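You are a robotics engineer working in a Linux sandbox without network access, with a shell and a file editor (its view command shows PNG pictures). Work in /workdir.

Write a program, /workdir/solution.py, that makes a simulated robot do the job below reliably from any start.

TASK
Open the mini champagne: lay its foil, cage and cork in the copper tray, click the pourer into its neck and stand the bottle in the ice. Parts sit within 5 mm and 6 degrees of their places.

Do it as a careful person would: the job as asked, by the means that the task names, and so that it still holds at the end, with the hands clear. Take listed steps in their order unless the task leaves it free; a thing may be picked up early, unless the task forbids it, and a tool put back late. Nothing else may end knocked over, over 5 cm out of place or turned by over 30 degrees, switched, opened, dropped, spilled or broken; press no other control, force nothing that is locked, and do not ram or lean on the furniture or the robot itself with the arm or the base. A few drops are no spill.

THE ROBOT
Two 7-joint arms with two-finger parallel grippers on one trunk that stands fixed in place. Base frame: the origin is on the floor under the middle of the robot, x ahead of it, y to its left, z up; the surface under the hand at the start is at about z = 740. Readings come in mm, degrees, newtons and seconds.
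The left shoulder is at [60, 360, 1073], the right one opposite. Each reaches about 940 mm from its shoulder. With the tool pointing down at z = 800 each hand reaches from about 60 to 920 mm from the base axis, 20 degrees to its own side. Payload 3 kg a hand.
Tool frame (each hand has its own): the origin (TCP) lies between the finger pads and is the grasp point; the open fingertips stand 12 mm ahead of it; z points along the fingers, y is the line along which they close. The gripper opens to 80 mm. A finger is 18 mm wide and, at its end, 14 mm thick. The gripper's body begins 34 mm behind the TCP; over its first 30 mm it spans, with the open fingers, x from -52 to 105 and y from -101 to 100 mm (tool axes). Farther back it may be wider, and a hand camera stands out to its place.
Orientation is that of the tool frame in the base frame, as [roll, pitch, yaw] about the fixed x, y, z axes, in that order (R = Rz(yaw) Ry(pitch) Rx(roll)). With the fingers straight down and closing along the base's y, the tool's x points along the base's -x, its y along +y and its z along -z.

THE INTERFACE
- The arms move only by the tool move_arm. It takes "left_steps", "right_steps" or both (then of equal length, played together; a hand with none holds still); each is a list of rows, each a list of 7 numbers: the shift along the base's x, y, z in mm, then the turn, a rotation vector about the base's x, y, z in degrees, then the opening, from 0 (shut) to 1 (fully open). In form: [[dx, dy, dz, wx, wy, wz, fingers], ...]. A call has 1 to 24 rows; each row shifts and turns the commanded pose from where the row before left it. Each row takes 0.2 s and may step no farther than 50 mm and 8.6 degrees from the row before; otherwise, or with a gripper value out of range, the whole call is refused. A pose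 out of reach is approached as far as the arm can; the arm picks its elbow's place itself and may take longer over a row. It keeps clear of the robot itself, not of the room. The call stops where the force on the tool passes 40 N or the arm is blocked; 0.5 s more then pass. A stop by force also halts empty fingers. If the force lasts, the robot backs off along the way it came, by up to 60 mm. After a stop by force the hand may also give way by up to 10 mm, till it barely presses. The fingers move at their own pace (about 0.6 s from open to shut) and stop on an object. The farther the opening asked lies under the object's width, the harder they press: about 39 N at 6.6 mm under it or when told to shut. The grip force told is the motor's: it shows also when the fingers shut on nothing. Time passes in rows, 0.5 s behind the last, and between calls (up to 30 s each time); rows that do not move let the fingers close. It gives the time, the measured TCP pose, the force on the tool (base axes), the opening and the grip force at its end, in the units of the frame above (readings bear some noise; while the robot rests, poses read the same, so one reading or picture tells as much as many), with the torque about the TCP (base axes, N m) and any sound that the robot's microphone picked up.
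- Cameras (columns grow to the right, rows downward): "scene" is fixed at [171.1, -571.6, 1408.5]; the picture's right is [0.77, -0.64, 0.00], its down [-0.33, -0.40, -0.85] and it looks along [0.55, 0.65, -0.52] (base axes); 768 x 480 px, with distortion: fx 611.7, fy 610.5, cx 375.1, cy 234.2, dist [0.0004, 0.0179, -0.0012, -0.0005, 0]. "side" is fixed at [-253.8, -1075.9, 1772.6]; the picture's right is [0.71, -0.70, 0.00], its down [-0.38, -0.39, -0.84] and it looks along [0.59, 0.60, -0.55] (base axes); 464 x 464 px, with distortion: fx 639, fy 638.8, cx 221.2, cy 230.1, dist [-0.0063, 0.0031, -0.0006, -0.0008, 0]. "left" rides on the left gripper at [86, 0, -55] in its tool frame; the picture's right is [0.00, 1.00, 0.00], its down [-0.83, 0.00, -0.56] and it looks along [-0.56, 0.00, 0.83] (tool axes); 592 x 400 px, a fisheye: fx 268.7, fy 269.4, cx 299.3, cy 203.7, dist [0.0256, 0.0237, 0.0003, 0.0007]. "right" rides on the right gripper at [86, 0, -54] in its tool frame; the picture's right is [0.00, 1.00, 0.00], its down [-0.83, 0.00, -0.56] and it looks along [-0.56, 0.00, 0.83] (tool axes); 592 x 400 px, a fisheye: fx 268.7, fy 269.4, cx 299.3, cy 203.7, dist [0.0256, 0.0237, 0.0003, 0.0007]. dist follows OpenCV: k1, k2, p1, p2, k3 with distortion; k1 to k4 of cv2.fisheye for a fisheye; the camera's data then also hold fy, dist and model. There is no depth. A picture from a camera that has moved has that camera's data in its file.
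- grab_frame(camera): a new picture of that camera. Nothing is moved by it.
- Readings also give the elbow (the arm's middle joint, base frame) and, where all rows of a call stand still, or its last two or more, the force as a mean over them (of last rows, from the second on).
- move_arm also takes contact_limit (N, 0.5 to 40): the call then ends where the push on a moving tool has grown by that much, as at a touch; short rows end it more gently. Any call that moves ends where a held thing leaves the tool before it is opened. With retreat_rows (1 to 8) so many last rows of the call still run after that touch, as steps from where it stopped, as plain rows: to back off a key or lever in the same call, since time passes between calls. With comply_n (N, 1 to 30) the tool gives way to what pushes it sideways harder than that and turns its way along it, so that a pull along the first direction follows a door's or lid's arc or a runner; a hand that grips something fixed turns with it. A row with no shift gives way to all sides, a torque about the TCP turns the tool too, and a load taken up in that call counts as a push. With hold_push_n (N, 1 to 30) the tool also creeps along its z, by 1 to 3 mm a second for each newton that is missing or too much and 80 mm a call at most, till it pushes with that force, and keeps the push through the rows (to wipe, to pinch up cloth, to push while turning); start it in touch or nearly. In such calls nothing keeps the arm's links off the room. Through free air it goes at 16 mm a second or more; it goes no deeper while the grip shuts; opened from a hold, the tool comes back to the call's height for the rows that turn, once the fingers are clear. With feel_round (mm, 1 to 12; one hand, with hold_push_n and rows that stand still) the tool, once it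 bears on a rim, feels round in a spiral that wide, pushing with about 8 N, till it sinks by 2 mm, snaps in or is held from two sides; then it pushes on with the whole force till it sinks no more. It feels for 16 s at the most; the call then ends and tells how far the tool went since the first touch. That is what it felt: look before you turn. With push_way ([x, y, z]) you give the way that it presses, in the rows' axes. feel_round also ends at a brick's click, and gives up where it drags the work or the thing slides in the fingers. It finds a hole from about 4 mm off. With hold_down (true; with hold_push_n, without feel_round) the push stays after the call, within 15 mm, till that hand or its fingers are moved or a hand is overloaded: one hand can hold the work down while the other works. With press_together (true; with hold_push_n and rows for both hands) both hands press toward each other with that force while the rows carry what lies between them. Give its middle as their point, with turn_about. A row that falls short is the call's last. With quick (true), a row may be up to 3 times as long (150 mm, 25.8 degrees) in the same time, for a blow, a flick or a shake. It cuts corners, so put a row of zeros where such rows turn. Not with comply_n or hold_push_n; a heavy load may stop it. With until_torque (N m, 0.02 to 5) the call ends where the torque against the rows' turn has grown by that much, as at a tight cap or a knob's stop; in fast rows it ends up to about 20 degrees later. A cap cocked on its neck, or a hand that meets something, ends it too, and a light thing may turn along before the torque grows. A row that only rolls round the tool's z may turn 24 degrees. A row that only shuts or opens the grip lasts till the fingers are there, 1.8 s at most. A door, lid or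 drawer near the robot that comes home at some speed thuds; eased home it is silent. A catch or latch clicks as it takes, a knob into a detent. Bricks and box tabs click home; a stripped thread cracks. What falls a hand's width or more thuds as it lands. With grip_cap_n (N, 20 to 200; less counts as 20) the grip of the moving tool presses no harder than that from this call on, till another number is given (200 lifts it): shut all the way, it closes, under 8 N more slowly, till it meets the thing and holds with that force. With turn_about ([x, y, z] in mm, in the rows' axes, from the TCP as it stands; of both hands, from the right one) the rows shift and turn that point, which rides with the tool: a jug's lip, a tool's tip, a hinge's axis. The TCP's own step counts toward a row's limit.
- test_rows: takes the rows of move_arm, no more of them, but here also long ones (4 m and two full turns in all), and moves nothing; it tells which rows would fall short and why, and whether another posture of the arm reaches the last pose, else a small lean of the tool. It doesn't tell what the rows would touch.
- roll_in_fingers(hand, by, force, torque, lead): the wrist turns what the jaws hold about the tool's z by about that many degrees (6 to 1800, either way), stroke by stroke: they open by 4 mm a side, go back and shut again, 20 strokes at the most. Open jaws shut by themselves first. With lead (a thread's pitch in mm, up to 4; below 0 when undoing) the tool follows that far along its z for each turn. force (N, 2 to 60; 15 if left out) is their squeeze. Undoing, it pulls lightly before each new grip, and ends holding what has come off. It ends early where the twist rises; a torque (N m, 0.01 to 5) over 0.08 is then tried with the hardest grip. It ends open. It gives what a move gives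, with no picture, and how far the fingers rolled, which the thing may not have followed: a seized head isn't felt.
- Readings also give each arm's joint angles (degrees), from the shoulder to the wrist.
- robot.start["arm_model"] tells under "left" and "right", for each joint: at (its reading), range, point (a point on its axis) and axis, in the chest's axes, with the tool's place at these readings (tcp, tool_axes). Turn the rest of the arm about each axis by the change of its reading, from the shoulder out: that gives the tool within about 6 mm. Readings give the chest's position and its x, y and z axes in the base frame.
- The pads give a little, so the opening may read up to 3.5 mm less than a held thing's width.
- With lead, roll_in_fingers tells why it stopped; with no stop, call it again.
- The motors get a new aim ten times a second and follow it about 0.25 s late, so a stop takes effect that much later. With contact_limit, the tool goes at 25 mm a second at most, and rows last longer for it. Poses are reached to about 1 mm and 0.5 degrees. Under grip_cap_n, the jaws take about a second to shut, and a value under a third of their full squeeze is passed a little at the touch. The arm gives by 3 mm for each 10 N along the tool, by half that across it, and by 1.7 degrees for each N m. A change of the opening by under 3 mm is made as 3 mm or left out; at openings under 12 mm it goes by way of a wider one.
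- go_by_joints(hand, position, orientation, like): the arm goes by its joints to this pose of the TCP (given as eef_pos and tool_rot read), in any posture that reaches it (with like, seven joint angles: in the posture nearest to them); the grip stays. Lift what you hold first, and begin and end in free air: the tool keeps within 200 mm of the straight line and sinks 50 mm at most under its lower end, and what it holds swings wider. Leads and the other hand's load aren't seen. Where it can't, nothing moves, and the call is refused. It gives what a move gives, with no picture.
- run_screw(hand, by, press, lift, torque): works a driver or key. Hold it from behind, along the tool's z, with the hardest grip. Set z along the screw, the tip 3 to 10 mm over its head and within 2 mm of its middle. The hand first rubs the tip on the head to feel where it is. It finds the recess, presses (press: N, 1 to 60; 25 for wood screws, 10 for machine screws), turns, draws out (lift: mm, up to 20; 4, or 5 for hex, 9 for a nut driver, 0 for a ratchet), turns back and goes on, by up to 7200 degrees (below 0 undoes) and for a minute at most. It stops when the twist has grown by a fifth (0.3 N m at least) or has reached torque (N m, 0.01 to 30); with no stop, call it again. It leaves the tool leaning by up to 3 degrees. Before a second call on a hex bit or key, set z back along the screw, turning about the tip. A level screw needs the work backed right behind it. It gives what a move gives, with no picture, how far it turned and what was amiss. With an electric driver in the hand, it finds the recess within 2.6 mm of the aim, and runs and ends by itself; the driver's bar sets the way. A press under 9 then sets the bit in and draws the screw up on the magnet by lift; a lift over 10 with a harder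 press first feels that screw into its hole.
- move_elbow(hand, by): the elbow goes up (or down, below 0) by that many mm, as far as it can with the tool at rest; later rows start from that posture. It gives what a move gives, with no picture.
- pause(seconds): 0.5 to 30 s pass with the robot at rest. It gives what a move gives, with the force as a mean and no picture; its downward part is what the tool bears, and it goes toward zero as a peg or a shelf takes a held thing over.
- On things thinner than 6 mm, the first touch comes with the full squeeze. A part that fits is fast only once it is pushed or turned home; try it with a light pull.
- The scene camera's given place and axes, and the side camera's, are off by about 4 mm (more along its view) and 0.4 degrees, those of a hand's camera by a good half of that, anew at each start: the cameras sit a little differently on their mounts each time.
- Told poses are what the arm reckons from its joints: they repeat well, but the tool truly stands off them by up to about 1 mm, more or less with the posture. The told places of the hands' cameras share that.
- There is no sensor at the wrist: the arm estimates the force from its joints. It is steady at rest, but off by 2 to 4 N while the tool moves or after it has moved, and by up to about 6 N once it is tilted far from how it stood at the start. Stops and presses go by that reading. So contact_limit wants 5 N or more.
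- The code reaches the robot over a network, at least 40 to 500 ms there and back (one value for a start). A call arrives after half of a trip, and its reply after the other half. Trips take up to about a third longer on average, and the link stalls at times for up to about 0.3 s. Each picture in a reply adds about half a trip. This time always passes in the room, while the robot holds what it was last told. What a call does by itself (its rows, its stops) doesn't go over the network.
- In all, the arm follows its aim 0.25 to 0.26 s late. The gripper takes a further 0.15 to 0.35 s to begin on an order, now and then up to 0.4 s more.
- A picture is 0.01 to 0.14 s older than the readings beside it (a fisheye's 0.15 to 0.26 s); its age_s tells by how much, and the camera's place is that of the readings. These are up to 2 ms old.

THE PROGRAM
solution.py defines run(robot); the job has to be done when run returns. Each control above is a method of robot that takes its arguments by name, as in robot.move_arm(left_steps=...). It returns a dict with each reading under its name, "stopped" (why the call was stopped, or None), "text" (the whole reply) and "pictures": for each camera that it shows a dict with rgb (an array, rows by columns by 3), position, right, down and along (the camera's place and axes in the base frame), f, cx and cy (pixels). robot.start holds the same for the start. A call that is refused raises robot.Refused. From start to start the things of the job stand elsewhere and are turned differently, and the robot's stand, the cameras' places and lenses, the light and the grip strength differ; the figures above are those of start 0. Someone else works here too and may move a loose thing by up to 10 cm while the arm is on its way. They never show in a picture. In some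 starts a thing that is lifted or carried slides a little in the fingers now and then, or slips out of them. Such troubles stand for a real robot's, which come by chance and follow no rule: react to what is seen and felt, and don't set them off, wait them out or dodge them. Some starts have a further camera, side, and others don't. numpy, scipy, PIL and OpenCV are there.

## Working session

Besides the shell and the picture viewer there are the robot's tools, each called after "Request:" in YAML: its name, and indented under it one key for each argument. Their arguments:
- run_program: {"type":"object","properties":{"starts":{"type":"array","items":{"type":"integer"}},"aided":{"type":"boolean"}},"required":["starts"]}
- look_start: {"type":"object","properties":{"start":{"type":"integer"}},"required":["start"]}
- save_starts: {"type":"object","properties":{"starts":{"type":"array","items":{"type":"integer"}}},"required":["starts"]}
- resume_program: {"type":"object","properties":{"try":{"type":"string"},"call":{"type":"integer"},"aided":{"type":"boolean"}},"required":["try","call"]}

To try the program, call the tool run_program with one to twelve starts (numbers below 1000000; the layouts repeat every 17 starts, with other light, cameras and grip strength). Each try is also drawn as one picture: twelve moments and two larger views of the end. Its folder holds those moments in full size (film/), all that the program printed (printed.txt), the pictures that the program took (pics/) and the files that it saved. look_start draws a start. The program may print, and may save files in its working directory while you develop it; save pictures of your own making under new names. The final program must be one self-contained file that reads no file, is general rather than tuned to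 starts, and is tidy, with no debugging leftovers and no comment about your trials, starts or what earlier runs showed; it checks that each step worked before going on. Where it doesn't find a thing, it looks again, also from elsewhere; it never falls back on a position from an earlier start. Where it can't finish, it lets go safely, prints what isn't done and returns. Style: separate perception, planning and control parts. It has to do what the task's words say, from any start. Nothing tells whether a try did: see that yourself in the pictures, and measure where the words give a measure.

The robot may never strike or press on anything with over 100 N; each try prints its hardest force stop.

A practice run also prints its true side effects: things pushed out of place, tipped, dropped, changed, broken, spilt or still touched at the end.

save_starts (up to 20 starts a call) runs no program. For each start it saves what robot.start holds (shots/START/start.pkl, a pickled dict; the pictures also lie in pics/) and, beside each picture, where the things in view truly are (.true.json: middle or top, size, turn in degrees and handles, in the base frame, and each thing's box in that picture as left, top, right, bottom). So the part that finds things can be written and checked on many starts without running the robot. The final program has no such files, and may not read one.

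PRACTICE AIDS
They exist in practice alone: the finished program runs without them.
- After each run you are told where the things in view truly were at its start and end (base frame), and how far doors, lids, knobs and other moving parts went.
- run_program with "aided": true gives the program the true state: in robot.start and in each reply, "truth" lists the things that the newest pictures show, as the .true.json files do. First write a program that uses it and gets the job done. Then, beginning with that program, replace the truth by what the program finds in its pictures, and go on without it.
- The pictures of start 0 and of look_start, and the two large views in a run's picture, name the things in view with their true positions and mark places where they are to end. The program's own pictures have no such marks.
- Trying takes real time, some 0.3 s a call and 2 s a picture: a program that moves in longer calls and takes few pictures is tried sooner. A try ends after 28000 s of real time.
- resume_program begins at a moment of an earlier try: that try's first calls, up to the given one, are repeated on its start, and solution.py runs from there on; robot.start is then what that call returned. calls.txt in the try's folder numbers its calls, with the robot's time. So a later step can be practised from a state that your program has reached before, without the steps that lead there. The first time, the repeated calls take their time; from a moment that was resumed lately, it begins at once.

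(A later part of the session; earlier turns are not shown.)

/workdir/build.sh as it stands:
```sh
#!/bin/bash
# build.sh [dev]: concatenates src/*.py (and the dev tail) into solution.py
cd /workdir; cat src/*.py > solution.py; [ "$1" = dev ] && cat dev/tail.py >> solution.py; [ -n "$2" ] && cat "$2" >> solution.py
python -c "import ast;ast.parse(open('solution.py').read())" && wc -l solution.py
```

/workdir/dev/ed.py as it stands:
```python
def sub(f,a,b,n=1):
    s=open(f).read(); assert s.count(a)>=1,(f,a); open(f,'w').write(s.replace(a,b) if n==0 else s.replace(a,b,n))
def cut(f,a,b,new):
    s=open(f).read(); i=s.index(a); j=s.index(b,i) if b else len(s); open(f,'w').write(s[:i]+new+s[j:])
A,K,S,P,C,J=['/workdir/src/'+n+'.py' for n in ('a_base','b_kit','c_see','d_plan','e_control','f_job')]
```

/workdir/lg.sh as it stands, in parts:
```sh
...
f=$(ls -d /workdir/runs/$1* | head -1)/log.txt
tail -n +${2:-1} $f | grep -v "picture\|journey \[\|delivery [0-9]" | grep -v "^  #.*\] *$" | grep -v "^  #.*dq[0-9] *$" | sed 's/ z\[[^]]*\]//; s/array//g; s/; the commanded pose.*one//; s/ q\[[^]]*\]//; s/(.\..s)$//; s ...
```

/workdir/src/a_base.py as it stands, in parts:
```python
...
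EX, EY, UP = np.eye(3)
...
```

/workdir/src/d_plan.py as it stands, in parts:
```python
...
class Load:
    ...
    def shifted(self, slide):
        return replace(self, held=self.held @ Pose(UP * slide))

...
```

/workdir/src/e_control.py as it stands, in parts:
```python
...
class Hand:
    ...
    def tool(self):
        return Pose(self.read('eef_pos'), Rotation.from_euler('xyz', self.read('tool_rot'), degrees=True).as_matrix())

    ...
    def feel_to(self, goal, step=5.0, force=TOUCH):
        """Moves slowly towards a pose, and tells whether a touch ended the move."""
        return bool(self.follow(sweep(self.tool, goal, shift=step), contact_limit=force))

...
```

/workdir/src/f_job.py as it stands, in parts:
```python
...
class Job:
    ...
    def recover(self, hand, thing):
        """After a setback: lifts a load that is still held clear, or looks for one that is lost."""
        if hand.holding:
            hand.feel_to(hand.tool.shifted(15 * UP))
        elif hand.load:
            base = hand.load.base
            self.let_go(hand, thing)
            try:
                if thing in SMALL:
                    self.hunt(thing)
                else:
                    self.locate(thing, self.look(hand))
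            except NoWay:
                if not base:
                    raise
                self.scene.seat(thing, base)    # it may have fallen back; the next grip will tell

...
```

```bash
cd /workdir/dev && cat > e_.py <<'E'
from ed import *
sub(J,"hand.feel_to(hand.tool.shifted(15 * UP))\n        elif","hand.feel_to(hand.tool.shifted(25 * UP))\n        elif")
E
python3 e_.py; cd ..; ./build.sh dev; awk 'length>120' src/*.py
```

```text
2595 solution.py
```

Request:
run_program:
  starts: [194,207,208,209,210,211,212,213]
  aided: true

```text
start 194: the program ran to its end; ended at 640 s after 324 calls; force stops 0; side effects: none; picture: runs/084_start194/film.png
truly, at the start (base frame, mm): chiller tray middle [873.0, -170.0, 788.0], turned 61.0 degrees; mini champagne bottle middle [709.0, 62.0, 835.0], turned -32.0 degrees; gold foil middle [709.0, 62.0, 932.0], turned -32.0 degrees; copper pourer middle [685.0, -140.0, 777.0], turned -90.0 degrees
truly, at the end (base frame, mm): chiller tray middle [832.0, -180.0, 788.0], turned 84.0 degrees; mini champagne bottle middle [827.0, -235.0, 851.0], turned 84.0 degrees; gold foil middle [802.0, -137.0, 765.0], turned -95.0 degrees; wire cage middle [818.0, -84.0, 761.0], turned 85.0 degrees; small cork middle [873.0, -120.0, 761.0], turned -137.0 degrees; copper pourer middle [827.0, -235.0, 962.0], turned 15.0 degrees
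The job is done.
calls 323 pictures 47 cpu 103s time 640s
rss 387
SCORE foil 0.8/z765/t0 cage 1.4/z761/t0 cork 1.2/z761/t180 bottle 0.8/z851/t0 yaws 1 0 pourer z962

start 207: the program ran to its end; ended at 484 s after 229 calls; force stops 0; side effects: none; picture: runs/084_start207/film.png
truly, at the start (base frame, mm): chiller tray middle [751.0, -59.0, 788.0], turned -176.0 degrees; mini champagne bottle middle [621.0, 134.0, 835.0], turned -165.0 degrees; gold foil middle [621.0, 134.0, 932.0], turned -165.0 degrees; copper pourer middle [585.0, -40.0, 777.0], turned -90.0 degrees
truly, at the end (base frame, mm): chiller tray middle [751.0, -59.0, 788.0], turned -176.0 degrees; mini champagne bottle middle [806.0, -53.0, 851.0], turned -173.0 degrees; gold foil middle [713.0, -97.0, 765.0], turned 171.0 degrees; wire cage middle [658.0, -91.0, 761.0], turned -177.0 degrees; small cork middle [683.0, -31.0, 761.0], turned -61.0 degrees; copper pourer middle [806.0, -53.0, 962.0], turned -89.0 degrees
The job is done.
calls 228 pictures 35 cpu 78s time 484s
rss 371
SCORE foil 0.6/z765/t0 cage 0.4/z761/t0 cork 2.5/z761/t180 bottle 2.2/z851/t0 yaws -1 3 pourer z962

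start 208: the program ran to its end; ended at 622 s after 317 calls; force stops 0; side effects: none; picture: runs/084_start208/film.png
truly, at the start (base frame, mm): chiller tray middle [819.0, -111.0, 788.0], turned -56.0 degrees; mini champagne bottle middle [738.0, 188.0, 835.0], turned 162.0 degrees; gold foil middle [738.0, 188.0, 932.0], turned 162.0 degrees; copper pourer middle [635.0, 10.0, 777.0], turned -90.0 degrees
truly, at the end (base frame, mm): chiller tray middle [780.0, -126.0, 788.0], turned -55.0 degrees; mini champagne bottle middle [749.0, -82.0, 851.0], turned -53.0 degrees; gold foil middle [829.0, -139.0, 765.0], turned -179.0 degrees; wire cage middle [858.0, -190.0, 761.0], turned -56.0 degrees; small cork middle [790.0, -199.0, 761.0], turned -19.0 degrees; copper pourer middle [749.0, -82.0, 962.0], turned 106.0 degrees
Trying again, since the right arm was stopped: stopped in row 15 (right hand): the held thing left the tool; the commanded pose is now the measured one.
The job is done.
calls 316 pictures 49 cpu 112s time 622s
rss 389
SCORE foil 2.6/z765/t0 cage 3.1/z761/t0 cork 1.4/z761/t180 bottle 1.2/z851/t0 yaws -1 2 pourer z962

start 209: the program ran to its end; ended at 595 s after 263 calls; force stops 1, the hardest at 40 N; side effects: none; picture: runs/084_start209/film.png
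truly, at the start (base frame, mm): chiller tray middle [584.0, -57.0, 788.0], turned -167.0 degrees; mini champagne bottle middle [317.0, -5.0, 835.0], turned 121.0 degrees; gold foil middle [317.0, -5.0, 932.0], turned 121.0 degrees; copper pourer middle [540.0, -215.0, 777.0], turned 0.0 degrees; bottle leaflet middle [560.0, 236.0, 873.0], turned -11.0 degrees
truly, at the end (base frame, mm): chiller tray middle [584.0, -57.0, 788.0], turned -167.0 degrees; mini champagne bottle middle [637.0, -44.0, 851.0], turned -168.0 degrees; gold foil middle [551.0, -98.0, 765.0], turned 17.0 degrees; wire cage middle [499.0, -100.0, 761.0], turned -166.0 degrees; small cork middle [512.0, -36.0, 761.0], turned -154.0 degrees; copper pourer middle [637.0, -44.0, 962.0], turned 82.0 degrees; bottle leaflet middle [560.0, 236.0, 873.0], turned -11.0 degrees
Trying again, since the left arm has no clear way.
Trying again, since the cork is not between the fingers.
The job is done.
calls 262 pictures 40 cpu 116s time 594s
rss 407
SCORE foil 2.8/z765/t0 cage 3.3/z761/t0 cork 1.7/z761/t180 bottle 0.9/z851/t0 yaws 1 -1 pourer z962

start 210: the program ran to its end; ended at 429 s after 230 calls; force stops 0; side effects: none; picture: runs/084_start210/film.png
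truly, at the start (base frame, mm): chiller tray middle [784.0, -140.0, 788.0], turned -111.0 degrees; mini champagne bottle middle [729.0, 165.0, 835.0], turned -103.0 degrees; gold foil middle [729.0, 165.0, 932.0], turned -103.0 degrees; copper pourer middle [635.0, -90.0, 777.0], turned -90.0 degrees
truly, at the end (base frame, mm): chiller tray middle [784.0, -140.0, 788.0], turned -111.0 degrees; mini champagne bottle middle [802.0, -87.0, 851.0], turned -106.0 degrees; gold foil middle [801.0, -189.0, 765.0], turned -140.0 degrees; wire cage middle [775.0, -236.0, 761.0], turned -111.0 degrees; small cork middle [728.0, -187.0, 761.0], turned 21.0 degrees; copper pourer middle [802.0, -87.0, 962.0], turned -88.0 degrees
The job is done.
calls 229 pictures 34 cpu 72s time 429s
rss 374
SCORE foil 1.6/z765/t0 cage 2.4/z761/t0 cork 1.1/z761/t180 bottle 2.4/z851/t0 yaws 0 5 pourer z962

start 211: the program ran to its end; ended at 656 s after 340 calls; force stops 0; side effects: none; picture: runs/084_start211/film.png
truly, at the start (base frame, mm): chiller tray middle [873.0, -170.0, 788.0], turned 61.0 degrees; mini champagne bottle middle [709.0, 62.0, 835.0], turned -32.0 degrees; gold foil middle [709.0, 62.0, 932.0], turned -32.0 degrees; copper pourer middle [685.0, -140.0, 777.0], turned -90.0 degrees
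truly, at the end (base frame, mm): chiller tray middle [836.0, -181.0, 788.0], turned 84.0 degrees; mini champagne bottle middle [830.0, -234.0, 851.0], turned 83.0 degrees; gold foil middle [807.0, -137.0, 765.0], turned -93.0 degrees; wire cage middle [822.0, -84.0, 761.0], turned 85.0 degrees; small cork middle [878.0, -121.0, 761.0], turned -170.0 degrees; copper pourer middle [830.0, -234.0, 962.0], turned 42.0 degrees
Trying again, since the bottle slid down in the fingers.
The job is done.
calls 339 pictures 46 cpu 100s time 656s
rss 388
SCORE foil 1.7/z765/t0 cage 0.9/z761/t0 cork 1.1/z761/t180 bottle 1.7/z851/t0 yaws 1 -1 pourer z962

start 212: the program ran to its end; ended at 437 s after 215 calls; force stops 0; side effects: none; picture: runs/084_start212/film.png
truly, at the start (base frame, mm): chiller tray middle [777.0, -132.0, 788.0], turned -87.0 degrees; mini champagne bottle middle [620.0, 41.0, 835.0], turned 2.0 degrees; gold foil middle [620.0, 41.0, 932.0], turned 2.0 degrees; copper pourer middle [585.0, -40.0, 777.0], turned -90.0 degrees
truly, at the end (base frame, mm): chiller tray middle [777.0, -132.0, 788.0], turned -87.0 degrees; mini champagne bottle middle [772.0, -77.0, 851.0], turned -88.0 degrees; gold foil middle [812.0, -170.0, 765.0], turned -26.0 degrees; wire cage middle [805.0, -226.0, 761.0], turned -87.0 degrees; small cork middle [743.0, -199.0, 761.0], turned -100.0 degrees; copper pourer middle [772.0, -77.0, 962.0], turned 171.0 degrees
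The job is done.
calls 214 pictures 33 cpu 66s time 437s
rss 373
SCORE foil 2.0/z765/t0 cage 2.0/z761/t0 cork 2.5/z761/t180 bottle 2.1/z851/t0 yaws 0 -1 pourer z962

start 213: the program ran to its end; ended at 473 s after 247 calls; force stops 0; side effects: none; picture: runs/084_start213/film.png
truly, at the start (base frame, mm): chiller tray middle [798.0, -129.0, 788.0], turned -9.0 degrees; mini champagne bottle middle [761.0, 172.0, 835.0], turned -91.0 degrees; gold foil middle [761.0, 172.0, 932.0], turned -91.0 degrees; copper pourer middle [635.0, 10.0, 777.0], turned -90.0 degrees
truly, at the end (base frame, mm): chiller tray middle [755.0, -144.0, 788.0], turned -30.0 degrees; mini champagne bottle middle [707.0, -116.0, 851.0], turned -31.0 degrees; gold foil middle [806.0, -134.0, 765.0], turned -132.0 degrees; wire cage middle [850.0, -169.0, 761.0], turned -29.0 degrees; small cork middle [793.0, -207.0, 761.0], turned -165.0 degrees; copper pourer middle [707.0, -116.0, 962.0], turned -17.0 degrees
The job is done.
calls 246 pictures 37 cpu 95s time 473s
rss 396
SCORE foil 1.2/z765/t0 cage 0.9/z761/t0 cork 0.8/z761/t180 bottle 0.6/z851/t0 yaws 1 -1 pourer z962
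```

```bash
cd /workdir; f=runs/084_start209/log.txt; c() { sed 's/the commanded pose.*//; s/the force on the tool changed by as much as was asked/touch/' | cut -c1-200; }; grep -n "raised\|passed\|too high\|force on the tool [^c]" $f | c; n=$(grep -n "raised NoWay('the left" $f | head -1 | cut -d: -f1); sed -n "$((n-8)),$((n+10))p" $f | c; echo ...; n=$(grep -n "approach cork" $f | head -1 | cut -d: -f1); sed -n "$((n-2)),$((n+62))p" $f | sed 's/q\[[^]]*\]//' | c
```

```text
14:    journey raised NoWay('the left arm has no clear way') (0.6s)
15:    journey raised NoWay('the left arm has no clear way') (0.6s)
17:    approach raised Setback(NoWay('the left arm has no clear way')) (1.0s)
163:  #122 291s r 1 {'grip_cap_n': 200} [ 652.4 -209.3  766.4] h129 t30 l-1 F[ 1.2 -5.8 15.9] w0.0/0 q[  20   47  -14   96   41   62 -148]  stopped in row 1 (right hand): the force on the tool passed 
  #9 9s r 6  [ 539.7 -390.5 1080. ] h35 t-0 l0 F[-0.9  2.3  1.1] w80.0/0 q[  4 -12  -8 130  -2  62 -37]  
  #11 picture 5 right
    find tray True [583.3 -57.6 740. ] y-167.3 z[0. 0. 1.] ERR [ -0.7  -0.6 -48. ] yaw -0.3 tilt 0.0/0 (0.2s)
    find leaflet True [542.5 139.8 740. ] y-10.9 z[0. 0. 1.]  (0.8s)
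    find stand True [ 540.4 -214.7  740. ] y0.0 z[0. 0. 1.] ERR [  0.4   0.3 -37. ] yaw 0.0 tilt 0.0/0 (1.6s)
    find bottle True [317.5  -6.5 740.1] y122.0 z[0. 0. 1.] ERR [ 0.7 -1.4  0.1] yaw 1.0 tilt 0.1/0 (1.6s)
    journey [1] (0.0s)
  #12 35s r 1  [ 540.2 -390.  1079.2] h35 t0 l0 F[-0.1  0.8  1. ] w80.0/0 q[  4 -12  -8 131  -2  61 -37]  
    journey raised NoWay('the left arm has no clear way') (0.6s)
    journey raised NoWay('the left arm has no clear way') (0.6s)
  #13 37s l 1  [ 603.   258.1 1208. ] h0 t-0 l-0 F[0.1 0.2 0.3] w80.0/0 q[  4  -2   7 100   0  81  10]  
    approach raised Setback(NoWay('the left arm has no clear way')) (1.0s)
    journey [0, 'J', 6] (0.8s)
    journey ['J', 'J', 0, 'J', 6] (0.8s)
  #14 42s l J  [ 286.8  -40.3 1030.3] h-51 t-11 l22 F[1.8 1.  0.3] w80.0/0 q[-14 -19  77 128  -1  70  12] dq1 
  #15 45s l J  [208.3 -95.4 995.2] h-62 t-16 l3 F[1.4 1.4 1.6] w80.0/0 q[ 76   3  -4 124   0  70  10] dq2 
  #16 48s l J  [ 242.1   -9.1 1019.7] h-178 t-90 l-0 F[-2.1 -2.1 -1.1] w80.0/0 q[121  -2 -27 152 -85  94 -29] dq10 
  #17 50s l 6  [241.2  -9.  823. ] h-178 t-90 l0 F[-1.8 -0.9  1.4] w80.0/0 q[121  39 -25 140 -75  76  -8]  
  #19 picture 6 left
...
  #103 picture 16 right
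    confirm bottle True [397.2  89.2 740.7] y139.5 z[-0.  0.  1.] ERR [-1.1  0.4  0.7] yaw 0.5 tilt 0.2/0 (0.1s)
    approach cork cost 4.3 pick [396.5  89.7 942.7] h169 t90 l0 anchor None (39.8s)
  #104 246s r 11 {'contact_limit': 7.0} [395.8  89.3 942.4] h170 t90 l-0 F[0.9 2.4 0.2] w41.6/0   
  #105 248s r 1 {'grip_cap_n': 200} [396.1  89.1 942.4] h170 t90 l-0 F[1.  1.9 0. ] w24.1/35   
  #106 249s r 1 {'grip_cap_n': 200} [396.1  89.2 942.4] h170 t90 l-0 F[1.1 1.9 0.2] w24.1/35   
  #107 252s r 12  [396.5  89.4 983.9] h170 t90 l-0 F[ 0.6  1.2 -1.1] w24.1/35    heard: pop
    delivery 22 (0.1s)
  #108 258s r 22  [ 632.1 -191.4  779.1] h130 t-0 l-0 F[-0.1 -0.6  1.6] w24.1/34   
  #109 259s r 1  [ 633.  -192.   777.5] h130 t0 l0 F[0.6 0.6 1.7] w24.1/35   
    carry [ 632.9 -191.6  753. ] h130 t0 l-0 (0.1s)
  #110 260s r 1 {'contact_limit': 7.0} [ 632.8 -191.3  774.9] h130 t-0 l0 F[-0.9  0.8  1.6] w24.1/35   
  #111 265s r 20 {'contact_limit': 5} [ 633.  -191.5  752.6] h130 t0 l0 F[0.8 0.8 3.3] w24.1/35   stopped in row 20 (right hand): touch; 
    lower -0.4 (0.0s)
  #112 266s r 1  [ 633.  -191.5  752.6] h130 t0 l0 F[0.7 0.9 3.3] w42.0/0   
  #113 268s r 5  [ 632.5 -191.1  802. ] h130 t0 l0 F[1.1 1.9 1.2] w42.0/0   
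  #115 picture 17 right
    confirm cork True [ 652.1 -209.9  753. ] y39.5 z[-0.6  0.8 -0. ] ERR [-0.7  1.2  0. ] yaw -0.5 tilt 90.0/90 (0.1s)
    journey [5] (0.0s)
  #116 282s r 5  [ 667.  -226.8  805.6] h129 t30 l-0 F[-0.3  0.5  1.1] w42.0/0   
  #118 picture 18 right
    confirm cork True [ 652.3 -210.2  753. ] y39.6 z[-0.6  0.8  0. ] ERR [-0.5  0.9  0. ] yaw -0.4 tilt 90.0/90 (0.1s)
    approach cork cost 1.6 pick [ 651.  -208.6  762. ] h130 t30 l-0 anchor None (10.3s)
  #119 286s r 1  [ 666.1 -229.3  804.9] h130 t30 l-0 F[-0.4  1.7  2.4] w42.0/0   
  #120 287s r 1  [ 667.3 -228.2  805.4] h130 t30 l-0 F[-0.1  0.3  1. ] w42.0/0   
  #121 290s r 11 {'contact_limit': 7.0} [ 649.9 -207.5  762.9] h130 t30 l-0 F[ 1.  -0.2  2.6] w42.0/0   
    !! cork MOVED by [-3.  8. -2.] now [ 639. -190.  751.] yaw 76.0 tilt 77
  #122 291s r 1 {'grip_cap_n': 200} [ 652.4 -209.3  766.4] h129 t30 l-1 F[ 1.2 -5.8 15.9] w0.0/0   stopped in row 1 (right hand): the force on the tool passed its limit at 40 N (the readings are from 
  #123 293s r 1  [ 649.9 -206.9  762.7] h130 t30 l-0 F[-0.1  1.7  1.6] w42.0/0   
  #124 294s r 5  [ 665.3 -227.1  806.5] h130 t30 l-0 F[-0.2  0.8  0.9] w42.0/0   
    journey [5, 'J', 3] (0.2s)
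  #125 297s r 5  [ 665.8 -226.8  960.3] h130 t30 l-0 F[-0.6  0.5  0.7] w42.0/0   
  #126 300s r J  [ 651.  -112.4  959.1] h90 t-60 l-0 F[0.9 0.5 0.6] w42.0/0  dq0 
  #127 302s r 3  [ 651.2 -111.9  889.1] h90 t-60 l0 F[1.3 2.2 1.7] w42.0/0   
  #129 picture 19 right
    find cork False  (0.6s)
    journey [3, 'J', 6] (0.2s)
  #130 306s r 3  [ 651.1 -112.2  959.6] h90 t-60 l0 F[ 0.3 -0.2 -0.5] w42.0/0   
  #131 309s r J  [ 581.1 -311.3 1020. ] h-90 t-60 l0 F[-0.1  1.7  0.7] w42.0/0  dq2 
  #132 312s r 7  [ 651.8 -304.4  888. ] h-90 t-61 l0 F[-0.9  0.7  1.9] w42.0/0   
  #134 picture 20 right
    find cork True [ 648.4 -203.1  748.4] y57.0 z[-0.6  0.8  0.2] ERR [-0.9  0.5  0.6] yaw -30.0 tilt 76.0/76 (0.7s)
    journey [41] (0.1s)
  #135 320s r 24  [ 624.1 -239.7  884.7] h62 t-45 l-0 F[ 0.4 -0.2  2.8] w42.0/0   
  #136 325s r 17  [ 606.9 -195.2  883.8] h170 t-35 l0 F[-0.4 -2.5  2. ] w42.0/0   
  #138 picture 21 right
    find cork True [ 648.8 -202.9  748.4] y56.7 z[-0.5  0.8  0.2] ERR [-0.5  0.7  0.6] yaw -30.3 tilt 76.0/76 (0.8s)
    journey [3, 'J', 5] (0.1s)
  #139 338s r 3  [ 606.2 -194.9  960. ] h170 t-35 l0 F[ 0.8 -0.8  0.7] w42.0/0   
  #140 341s r J  [ 662.2 -223.1  959.8] h124 t29 l-1 F[-0.3  0.3  0.9] w42.0/0  dq2 
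  #141 343s r 5  [ 662.5 -223.6  801.8] h124 t29 l-1 F[-0.3  0.7  0.9] w42.0/0   
  #143 picture 22 right
    confirm cork True [ 648.7 -202.6  748.4] y56.9 z[-0.5  0.8  0.2] ERR [-0.7  1.   0.6] yaw -30.1 tilt 76.0/76 (0.1s)
    approach cork cost 3.1 pick [ 648.7 -202.8  757.7] h124 t29 l-0 anchor None (9.3s)
  #144 348s r 11 {'contact_limit': 7.0} [ 648.5 -202.4  757.6] h124 t29 l-1 F[0.5 1.  2.8] w42.0/0   
  #145 350s r 1 {'grip_cap_n': 200} [ 648.6 -202.7  757.8] h124 t29 l-0 F[-0.1  0.6  2.9] w14.5/35   
  #146 351s r 1 {'grip_cap_n': 200} [ 648.6 -202.7  757.8] h124 t29 l-0 F[-0.1  0.5  2.9] w14.5/35   
    !! cork MOVED by [ 1.  0. 43.] now [ 640. -190.  794.] yaw 86.0 tilt 77
  #147 354s r 12  [ 648.7 -202.6  799.5] h124 t29 l-0 F[-0.9  0.2 -0.1] w14.5/35   
    delivery 42 (0.3s)
  #148 360s r 24  [ 644.6 -200.3  841.4] h25 t-22 l-0 F[1.1 1.5 0.5] w14.5/36   
  #149 364s r 18  [ 640.5 -199.4  800.9] h-48 t-59 l0 F[0.5 1.4 2.1] w14.5/35   
    carry [ 639.6 -199.6  776.1] h-47 t-59 l-0 (0.3s)
  #150 365s r 1 {'contact_limit': 7.0} [ 639.6 -199.8  797.8] h-47 t-59 l-0 F[-0.5 -0.1  1.3] w14.5/35   
  #151 370s r 20 {'contact_limit': 5} [ 639.6 -199.6  776.1] h-47 t-59 l0 F[-0.3 -0.1  1.4] w14.5/35   
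```

```bash
cd /workdir && ls && wc -l src/* && cat build.sh && ls runs | tail -5
```

```text
build.sh
dev
lg.sh
mont.py
pics
runs
shots
solution.py
src
start0
tools_list.py
view
   126 src/a_base.py
   190 src/b_kit.py
   717 src/c_see.py
   751 src/d_plan.py
   229 src/e_control.py
   475 src/f_job.py
  2488 total
#!/bin/bash
# build.sh [dev]: concatenates src/*.py (and the dev tail) into solution.py
cd /workdir; cat src/*.py > solution.py; [ "$1" = dev ] && cat dev/tail.py >> solution.py; [ -n "$2" ] && cat "$2" >> solution.py
python -c "import ast;ast.parse(open('solution.py').read())" && wc -l solution.py
084_start209
084_start210
084_start211
084_start212
084_start213
```

```bash
cd /workdir && cat src/a_base* src/b_kit*
```

```text
"""Opens a mini champagne: foil, cage and cork go to their places in the tray, the pourer is
clicked into the neck, and the bottle is stood in the ice.

Lengths are in mm, angles in degrees, forces in newtons; places are in the robot's base frame.
"""
from collections import Counter
from contextlib import suppress
from copy import copy
from dataclasses import dataclass, replace
from functools import cache
from itertools import chain, islice, pairwise, product

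import cv2
import numpy as np
from scipy.ndimage import binary_closing, binary_fill_holes, distance_transform_edt, gaussian_filter1d
from scipy.spatial.transform import Rotation

# ======================================================================================
# Geometry
# ======================================================================================

EX, EY, UP = np.eye(3)


def unit(v):
    return v / np.maximum(np.linalg.norm(v, axis=-1, keepdims=True), 1e-9)


def wrap(angle):
    return (angle + 180) % 360 - 180


def turn(vector):
    """Rotation matrices of rotation vectors."""
    vector = np.asarray(vector, float)
    flat = Rotation.from_rotvec(vector.reshape(-1, 3), degrees=True).as_matrix()
    return flat.reshape(vector.shape + (3,))


def turn_of(matrix):
    """Rotation vectors of rotation matrices."""
    return Rotation.from_matrix(matrix.reshape(-1, 3, 3)).as_rotvec(degrees=True).reshape(matrix.shape[:-1])


def about(axis, angle):
    return turn(np.multiply.outer(angle, axis))


def bearing(v):
    return np.degrees(np.arctan2(v[..., 1], v[..., 0]))


def towards(angle):
    return about(UP, angle)[..., 0]


def angle_between(a, b):
    return np.degrees(np.arccos(np.clip(np.sum(a * b, -1), -1, 1)))


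def level_distance(a, b):
    return np.linalg.norm((np.asarray(a) - b)[..., :2], axis=-1)


def lattice(*axes):
    """All combinations of the values given for each axis, one to a row."""
    return np.stack(np.meshgrid(*axes, indexing='ij'), -1).reshape(-1, len(axes)).astype(float)


class Pose:
    """A place with axes (the columns of `axes`), or a stack of them."""

    def __init__(self, at=(0, 0, 0), axes=np.eye(3)):
        at, axes = np.asarray(at, float), np.asarray(axes, float)
        stack = np.broadcast_shapes(at.shape[:-1], axes.shape[:-2])
        self.at = np.broadcast_to(at, stack + (3,))
        self.axes = np.broadcast_to(axes, stack + (3, 3))

    def __getitem__(self, index):
        return Pose(self.at[index], self.axes[index])

    def __len__(self):
        return len(self.at)

    def __matmul__(self, other):
        return Pose(self.at + (self.axes @ other.at[..., None])[..., 0], self.axes @ other.axes)

    def inverse(self):
        back = np.swapaxes(self.axes, -1, -2)
        return Pose(-(back @ self.at[..., None])[..., 0], back)

    def shifted(self, by):
        return Pose(self.at + by, self.axes)

    def place(self, points):
        """Rows of local points in the outer frame."""
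        return points @ np.swapaxes(self.axes, -1, -2) + self.at[..., None, :]

    def local(self, points):
        """Outer points in this (single) pose's frame."""
        return (points - self.at) @ self.axes

    def step_to(self, goal):
        """The shift and the rotation vector that lead to `goal`."""
        return goal.at - self.at, turn_of(goal.axes @ np.swapaxes(self.axes, -1, -2))

    def near(self, other, shift, angle):
        return all(np.linalg.norm(step) < limit for step, limit in zip(self.step_to(other), (shift, angle)))

    def flat(self):
        return Pose(self.at.reshape(-1, 3), self.axes.reshape(-1, 3, 3))

    @property
    def z(self):
        return self.axes[..., 2]

    @property
    def yaw(self):
        return bearing(self.axes[..., 0])


def join(poses):
    """One stack of all these poses and stacks."""
    stacks = [pose.flat() for pose in poses]
    return Pose(np.concatenate([s.at for s in stacks]), np.concatenate([s.axes for s in stacks]))

# ======================================================================================
# Shapes of the kit and of the hand
# ======================================================================================

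TABLE = 740.0


class Solid:
    """A slab with rounded corners: a box, cylinder, ring or ball, as its measures say."""

    def __init__(self, pose, half, corner=0.0, wall=0.0, pad=0.0):
        self.pose, self.half, self.corner, self.wall, self.pad = pose, np.asarray(half, float), corner, wall, pad

    def moved(self, pose):
        return Solid(pose @ self.pose, self.half, self.corner, self.wall, self.pad)

    def bounds(self):
        extent = np.abs(self.pose.axes) @ self.half + self.pad
        return self.pose.at - extent, self.pose.at + extent

    def distance(self, points):
        out = np.abs(self.pose.local(points)) - self.half
        x, y, z = out[..., 0] + self.corner, out[..., 1] + self.corner, out[..., 2]
        side = np.hypot(np.maximum(x, 0), np.maximum(y, 0)) + np.minimum(np.maximum(x, y), 0) - self.corner
        if self.wall:
            side = np.maximum(side, -side - self.wall)
        return np.hypot(np.maximum(side, 0), np.maximum(z, 0)) + np.minimum(np.maximum(side, z), 0) - self.pad

    def entry(self, eye, rays):
        """How far each ray from `eye` goes before it meets the solid's outer surface."""
        eye, rays, half = self.pose.local(eye), rays @ self.pose.axes + 1e-9, self.half + self.pad
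        ends = np.stack([(-half - eye) / rays, (half - eye) / rays])
        near, far = ends.min(0).max(-1), ends.max(0).min(-1)
        if self.corner + self.pad == half[0]:
            curved = np.array([1, 1, self.pad > 0])
            a, b = (rays * rays) @ curved, (rays * eye) @ curved
            root = np.sqrt(np.maximum(b * b - a * ((eye * eye) @ curved - half[0] ** 2), 0))
            near, far = np.maximum(near, (-b - root) / a), np.minimum(far, (-b + root) / a)
        return np.where((near < far) & (near > 0), near, np.inf)

    def skin(self, spacing):
        """Points on the surface of a box or cylinder."""
        points = lattice(*[np.linspace(-h, h, int(np.ceil(2 * h / spacing)) + 1) for h in self.half])
        points = points[np.any(np.abs(points) > self.half - 1e-6, axis=1)]
        if self.corner:
            points[:, :2] *= (self.corner / np.maximum(level_distance(points, 0), self.corner))[:, None]
        return self.pose.place(points)


def box(low, high):
    low, high = np.array(low, float), np.array(high, float)
    return Solid(Pose((low + high) / 2), (high - low) / 2)


def drum(radius, low, high, wall=0.0, x=0.0):
    return Solid(Pose((x, 0, (low + high) / 2)), (radius, radius, (high - low) / 2), radius, wall)


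def ball(centre, radius):
    return Solid(Pose(centre), (0, 0, 0), pad=radius)


class Round:
    """A turned shape. Its profile runs from the foot up: (height, radius, paint from there on).

    `tilts` are the angles of its axis off the vertical at which it can lie on its side.
    """

    def __init__(self, name, profile, tilts=(90,)):
        self.name, self.tilts = name, tilts
        self.heights, self.radii = np.array([row[:2] for row in profile], float).T
        self.paints = [row[2] for row in profile]
        self.length, self.radius = self.heights[-1], self.radii.max()
        bands = zip(pairwise(self.heights), pairwise(self.radii))
        self.solids = [drum(max(radii), low, high) for (low, high), radii in bands if high > low]

    def radius_at(self, height):
        return np.interp(height, self.heights, self.radii)

    def middle(self, pose):
        return pose.at + pose.z * self.length / 2

    def rise(self, axis):
        """How high the foot's centre is when the shape rests with its axis along `axis`."""
        up = np.asarray(axis)[..., 2:]
        return np.max(self.radii * np.sqrt(np.maximum(1 - up * up, 0)) - self.heights * up, axis=-1)

    def resting(self, middle, axes, ground):
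        """The pose with these axes and its middle over `middle` that rests on the ground."""
        at = middle - axes[..., 2] * self.length / 2
        return Pose(at * (1, 1, 0) + np.multiply.outer(ground + self.rise(axes[..., 2]), UP), axes)


BOTTLE = Round('bottle', [(0, 23, 'glass'), (2, 26.3, 'glass'), (6, 28, 'glass'), (95, 28, 'glass'),
                          (105, 26.5, 'glass'), (124, 21, 'dark'), (133.5, 18.2, 'gold'), (150, 15, 'gold'),
                          (173, 13, 'glass'), (181, 13.5, 'glass'), (186, 13.5, 'glass'), (190, 12.5, 'glass')])
FOIL = Round('foil', [(0, 17.7, 'foil'), (36.2, 17.7, 'foil'), (40, 16.7, 'foil'), (42, 13.5, 'foil')])
CAGE = Round('cage', [(0, 15.5, None), (26, 14.8, 'gold'), (31.5, 14.8, 'gold'), (35, 11.8, 'gold')])
CORK = Round('cork', [(0, 8.7, 'cork'), (16, 8.7, 'cork'), (16, 11, 'cork'), (18, 12.4, 'cork'), (25, 13, 'cork'),
                      (31.5, 12.4, 'cork'), (34, 10.4, 'cork')], tilts=(76, 90))
POURER = Round('pourer', [(0, 8.2, 'dark'), (18, 8.2, 'dark'), (18, 13.5, 'copper'), (35, 13.5, 'copper'),
                          (40, 7.5, 'copper'), (57, 6.5, 'copper'), (68, 8, 'copper')])
STAND = Round('stand', [(0, 22, 'cork'), (21, 22, 'cork')])


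class Tray:
    """The tray with its ice bucket; x runs from the bucket to the flat part."""
    name = 'tray'
    half, corner, rim, floor = np.array([130.0, 75.0]), 21.0, 20.0, 4.0
    bucket_x, bucket_radius, bucket_top = -55.0, 62.5, 96.0
    ice, well_radius, well_floor = 88.0, 30.0, 16.0
    weight_centre, bearing_radius = np.array([-28.0, 0, 0]), 85.0
    solids = [Solid(Pose((0, 0, rim / 2)), (*half, rim / 2), corner, wall=8),
              Solid(Pose((0, 0, 0)), (*half, floor / 2), corner),
              drum(bucket_radius, 0, bucket_top, wall=bucket_radius - well_radius, x=bucket_x)]


class Leaflet:
    """The board with the instructions; it leans back, towards its +y, from its lower edge."""
    name = 'leaflet'
    half_width, slope = 210.0, about(EX, -30) @ UP
    solids = [Solid(Pose(153 * slope + 6 * EY, about(EX, -30)), (half_width, 8, 153)),
              box((-half_width, 0, 0), (half_width, 193, 12))]


TRAY, LEAFLET = Tray(), Leaflet()
PARTS = FOIL, CAGE, CORK
SMALL = (*PARTS, POURER)      # these may come to rest any way up
HEAD_DOWN = about(EX, 180)

# How high each part sits on its base, and where the leaflet puts each thing in the tray.
SEATS = {(FOIL, BOTTLE): 170, (CAGE, BOTTLE): 175, (CORK, BOTTLE): 174, (POURER, BOTTLE): 172, (POURER, STAND): 3}
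IN_TRAY = {FOIL: Pose((40, 35, TRAY.floor)), CAGE: Pose((95, 25, TRAY.floor)),
           CORK: Pose((65, -35, TRAY.floor + CORK.length), HEAD_DOWN),
           BOTTLE: Pose((TRAY.bucket_x, 0, TRAY.well_floor))}

# The cage's wires: the bearings of its legs, and the radius and height of its two rings.
CAGE_LEGS, CAGE_FOOT, CAGE_CROWN = np.arange(46.0, 360, 90), (15.2, 0.7), (10.5, 34.5)
CAGE_CAP = drum(14, 24, 35)

LABEL_EDGES, LABEL_HEIGHTS = (-163, -17), (32, 44, 56, 68)     # bearings round the bottle, and heights on it


@cache
def dressed(base, parts):
    """The outer shape of a thing with these parts on it."""
    if not parts:
        return base
    layers = [(base, 0)] + [(part, SEATS[part, base]) for part in parts]
    bands = [(h0 + seat, h1 + seat, r0, r1, paint) for shape, seat in layers
             for (h0, h1), (r0, r1), paint in zip(pairwise(shape.heights), pairwise(shape.radii), shape.paints)
             if h1 > h0 and paint]
    levels, profile = np.unique([band[:2] for band in bands]), []
    for span in pairwise(levels):
        covering = [(np.interp(span, band[:2], band[2:4]), band[4]) for band in bands
                    if band[0] < np.mean(span) < band[1]]
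        radii, paint = max(covering, key=lambda layer: layer[0].sum())
        if profile and abs(profile[-1][1] - radii[0]) < 0.01:
            profile.pop()
        elif profile and profile[-1][1] < radii[0]:
            profile[-1] = (*profile[-1][:2], paint)
        profile += [(span[0], radii[0], paint), (span[1], radii[1], paint)]
    return Round(base.name, profile)


FULL_OPENING = 80.0
CAMERA = Pose((86, 0, -55), about(EY, -34))
HAND_BODY = [box((-17, -101, -52), (17, 101, -34)), box((-25, -101, -72), (25, 101, -52)),
             box((-32, -101, -110), (32, 101, -72)), box((-28, -95, -150), (28, 95, -110)),
             box((-52, -16, -81), (-25, 16, -45)), drum(44, -207, -108),
             Solid(Pose((91, 0, -67), CAMERA.axes), (14, 13, 14)),
             Solid(Pose((55, 0, -85), about(EY, -24)), (28, 5, 5))]


def fingers(width):
    return [box(*np.sort([(-9, side * (width / 2 + gap), z0), (9, side * (width / 2 + thick), z1)], axis=0))
            for side in (1, -1) for gap, thick, z0, z1 in ((0, 15, -12, 12), (6, 26, -34, -12))]


def hand_solids(tool, width):
    return [solid.moved(tool) for solid in HAND_BODY + fingers(width)]


def hand_frame(heading, tilt):
    """Tool axes that point down, tilted about the closing line towards `heading`.

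    The camera is on the side away from `heading`: underneath for a positive tilt.
    """
    return about(UP, heading) @ about(EY, -np.asarray(tilt, float)) @ np.diag([-1.0, 1.0, -1.0])
```

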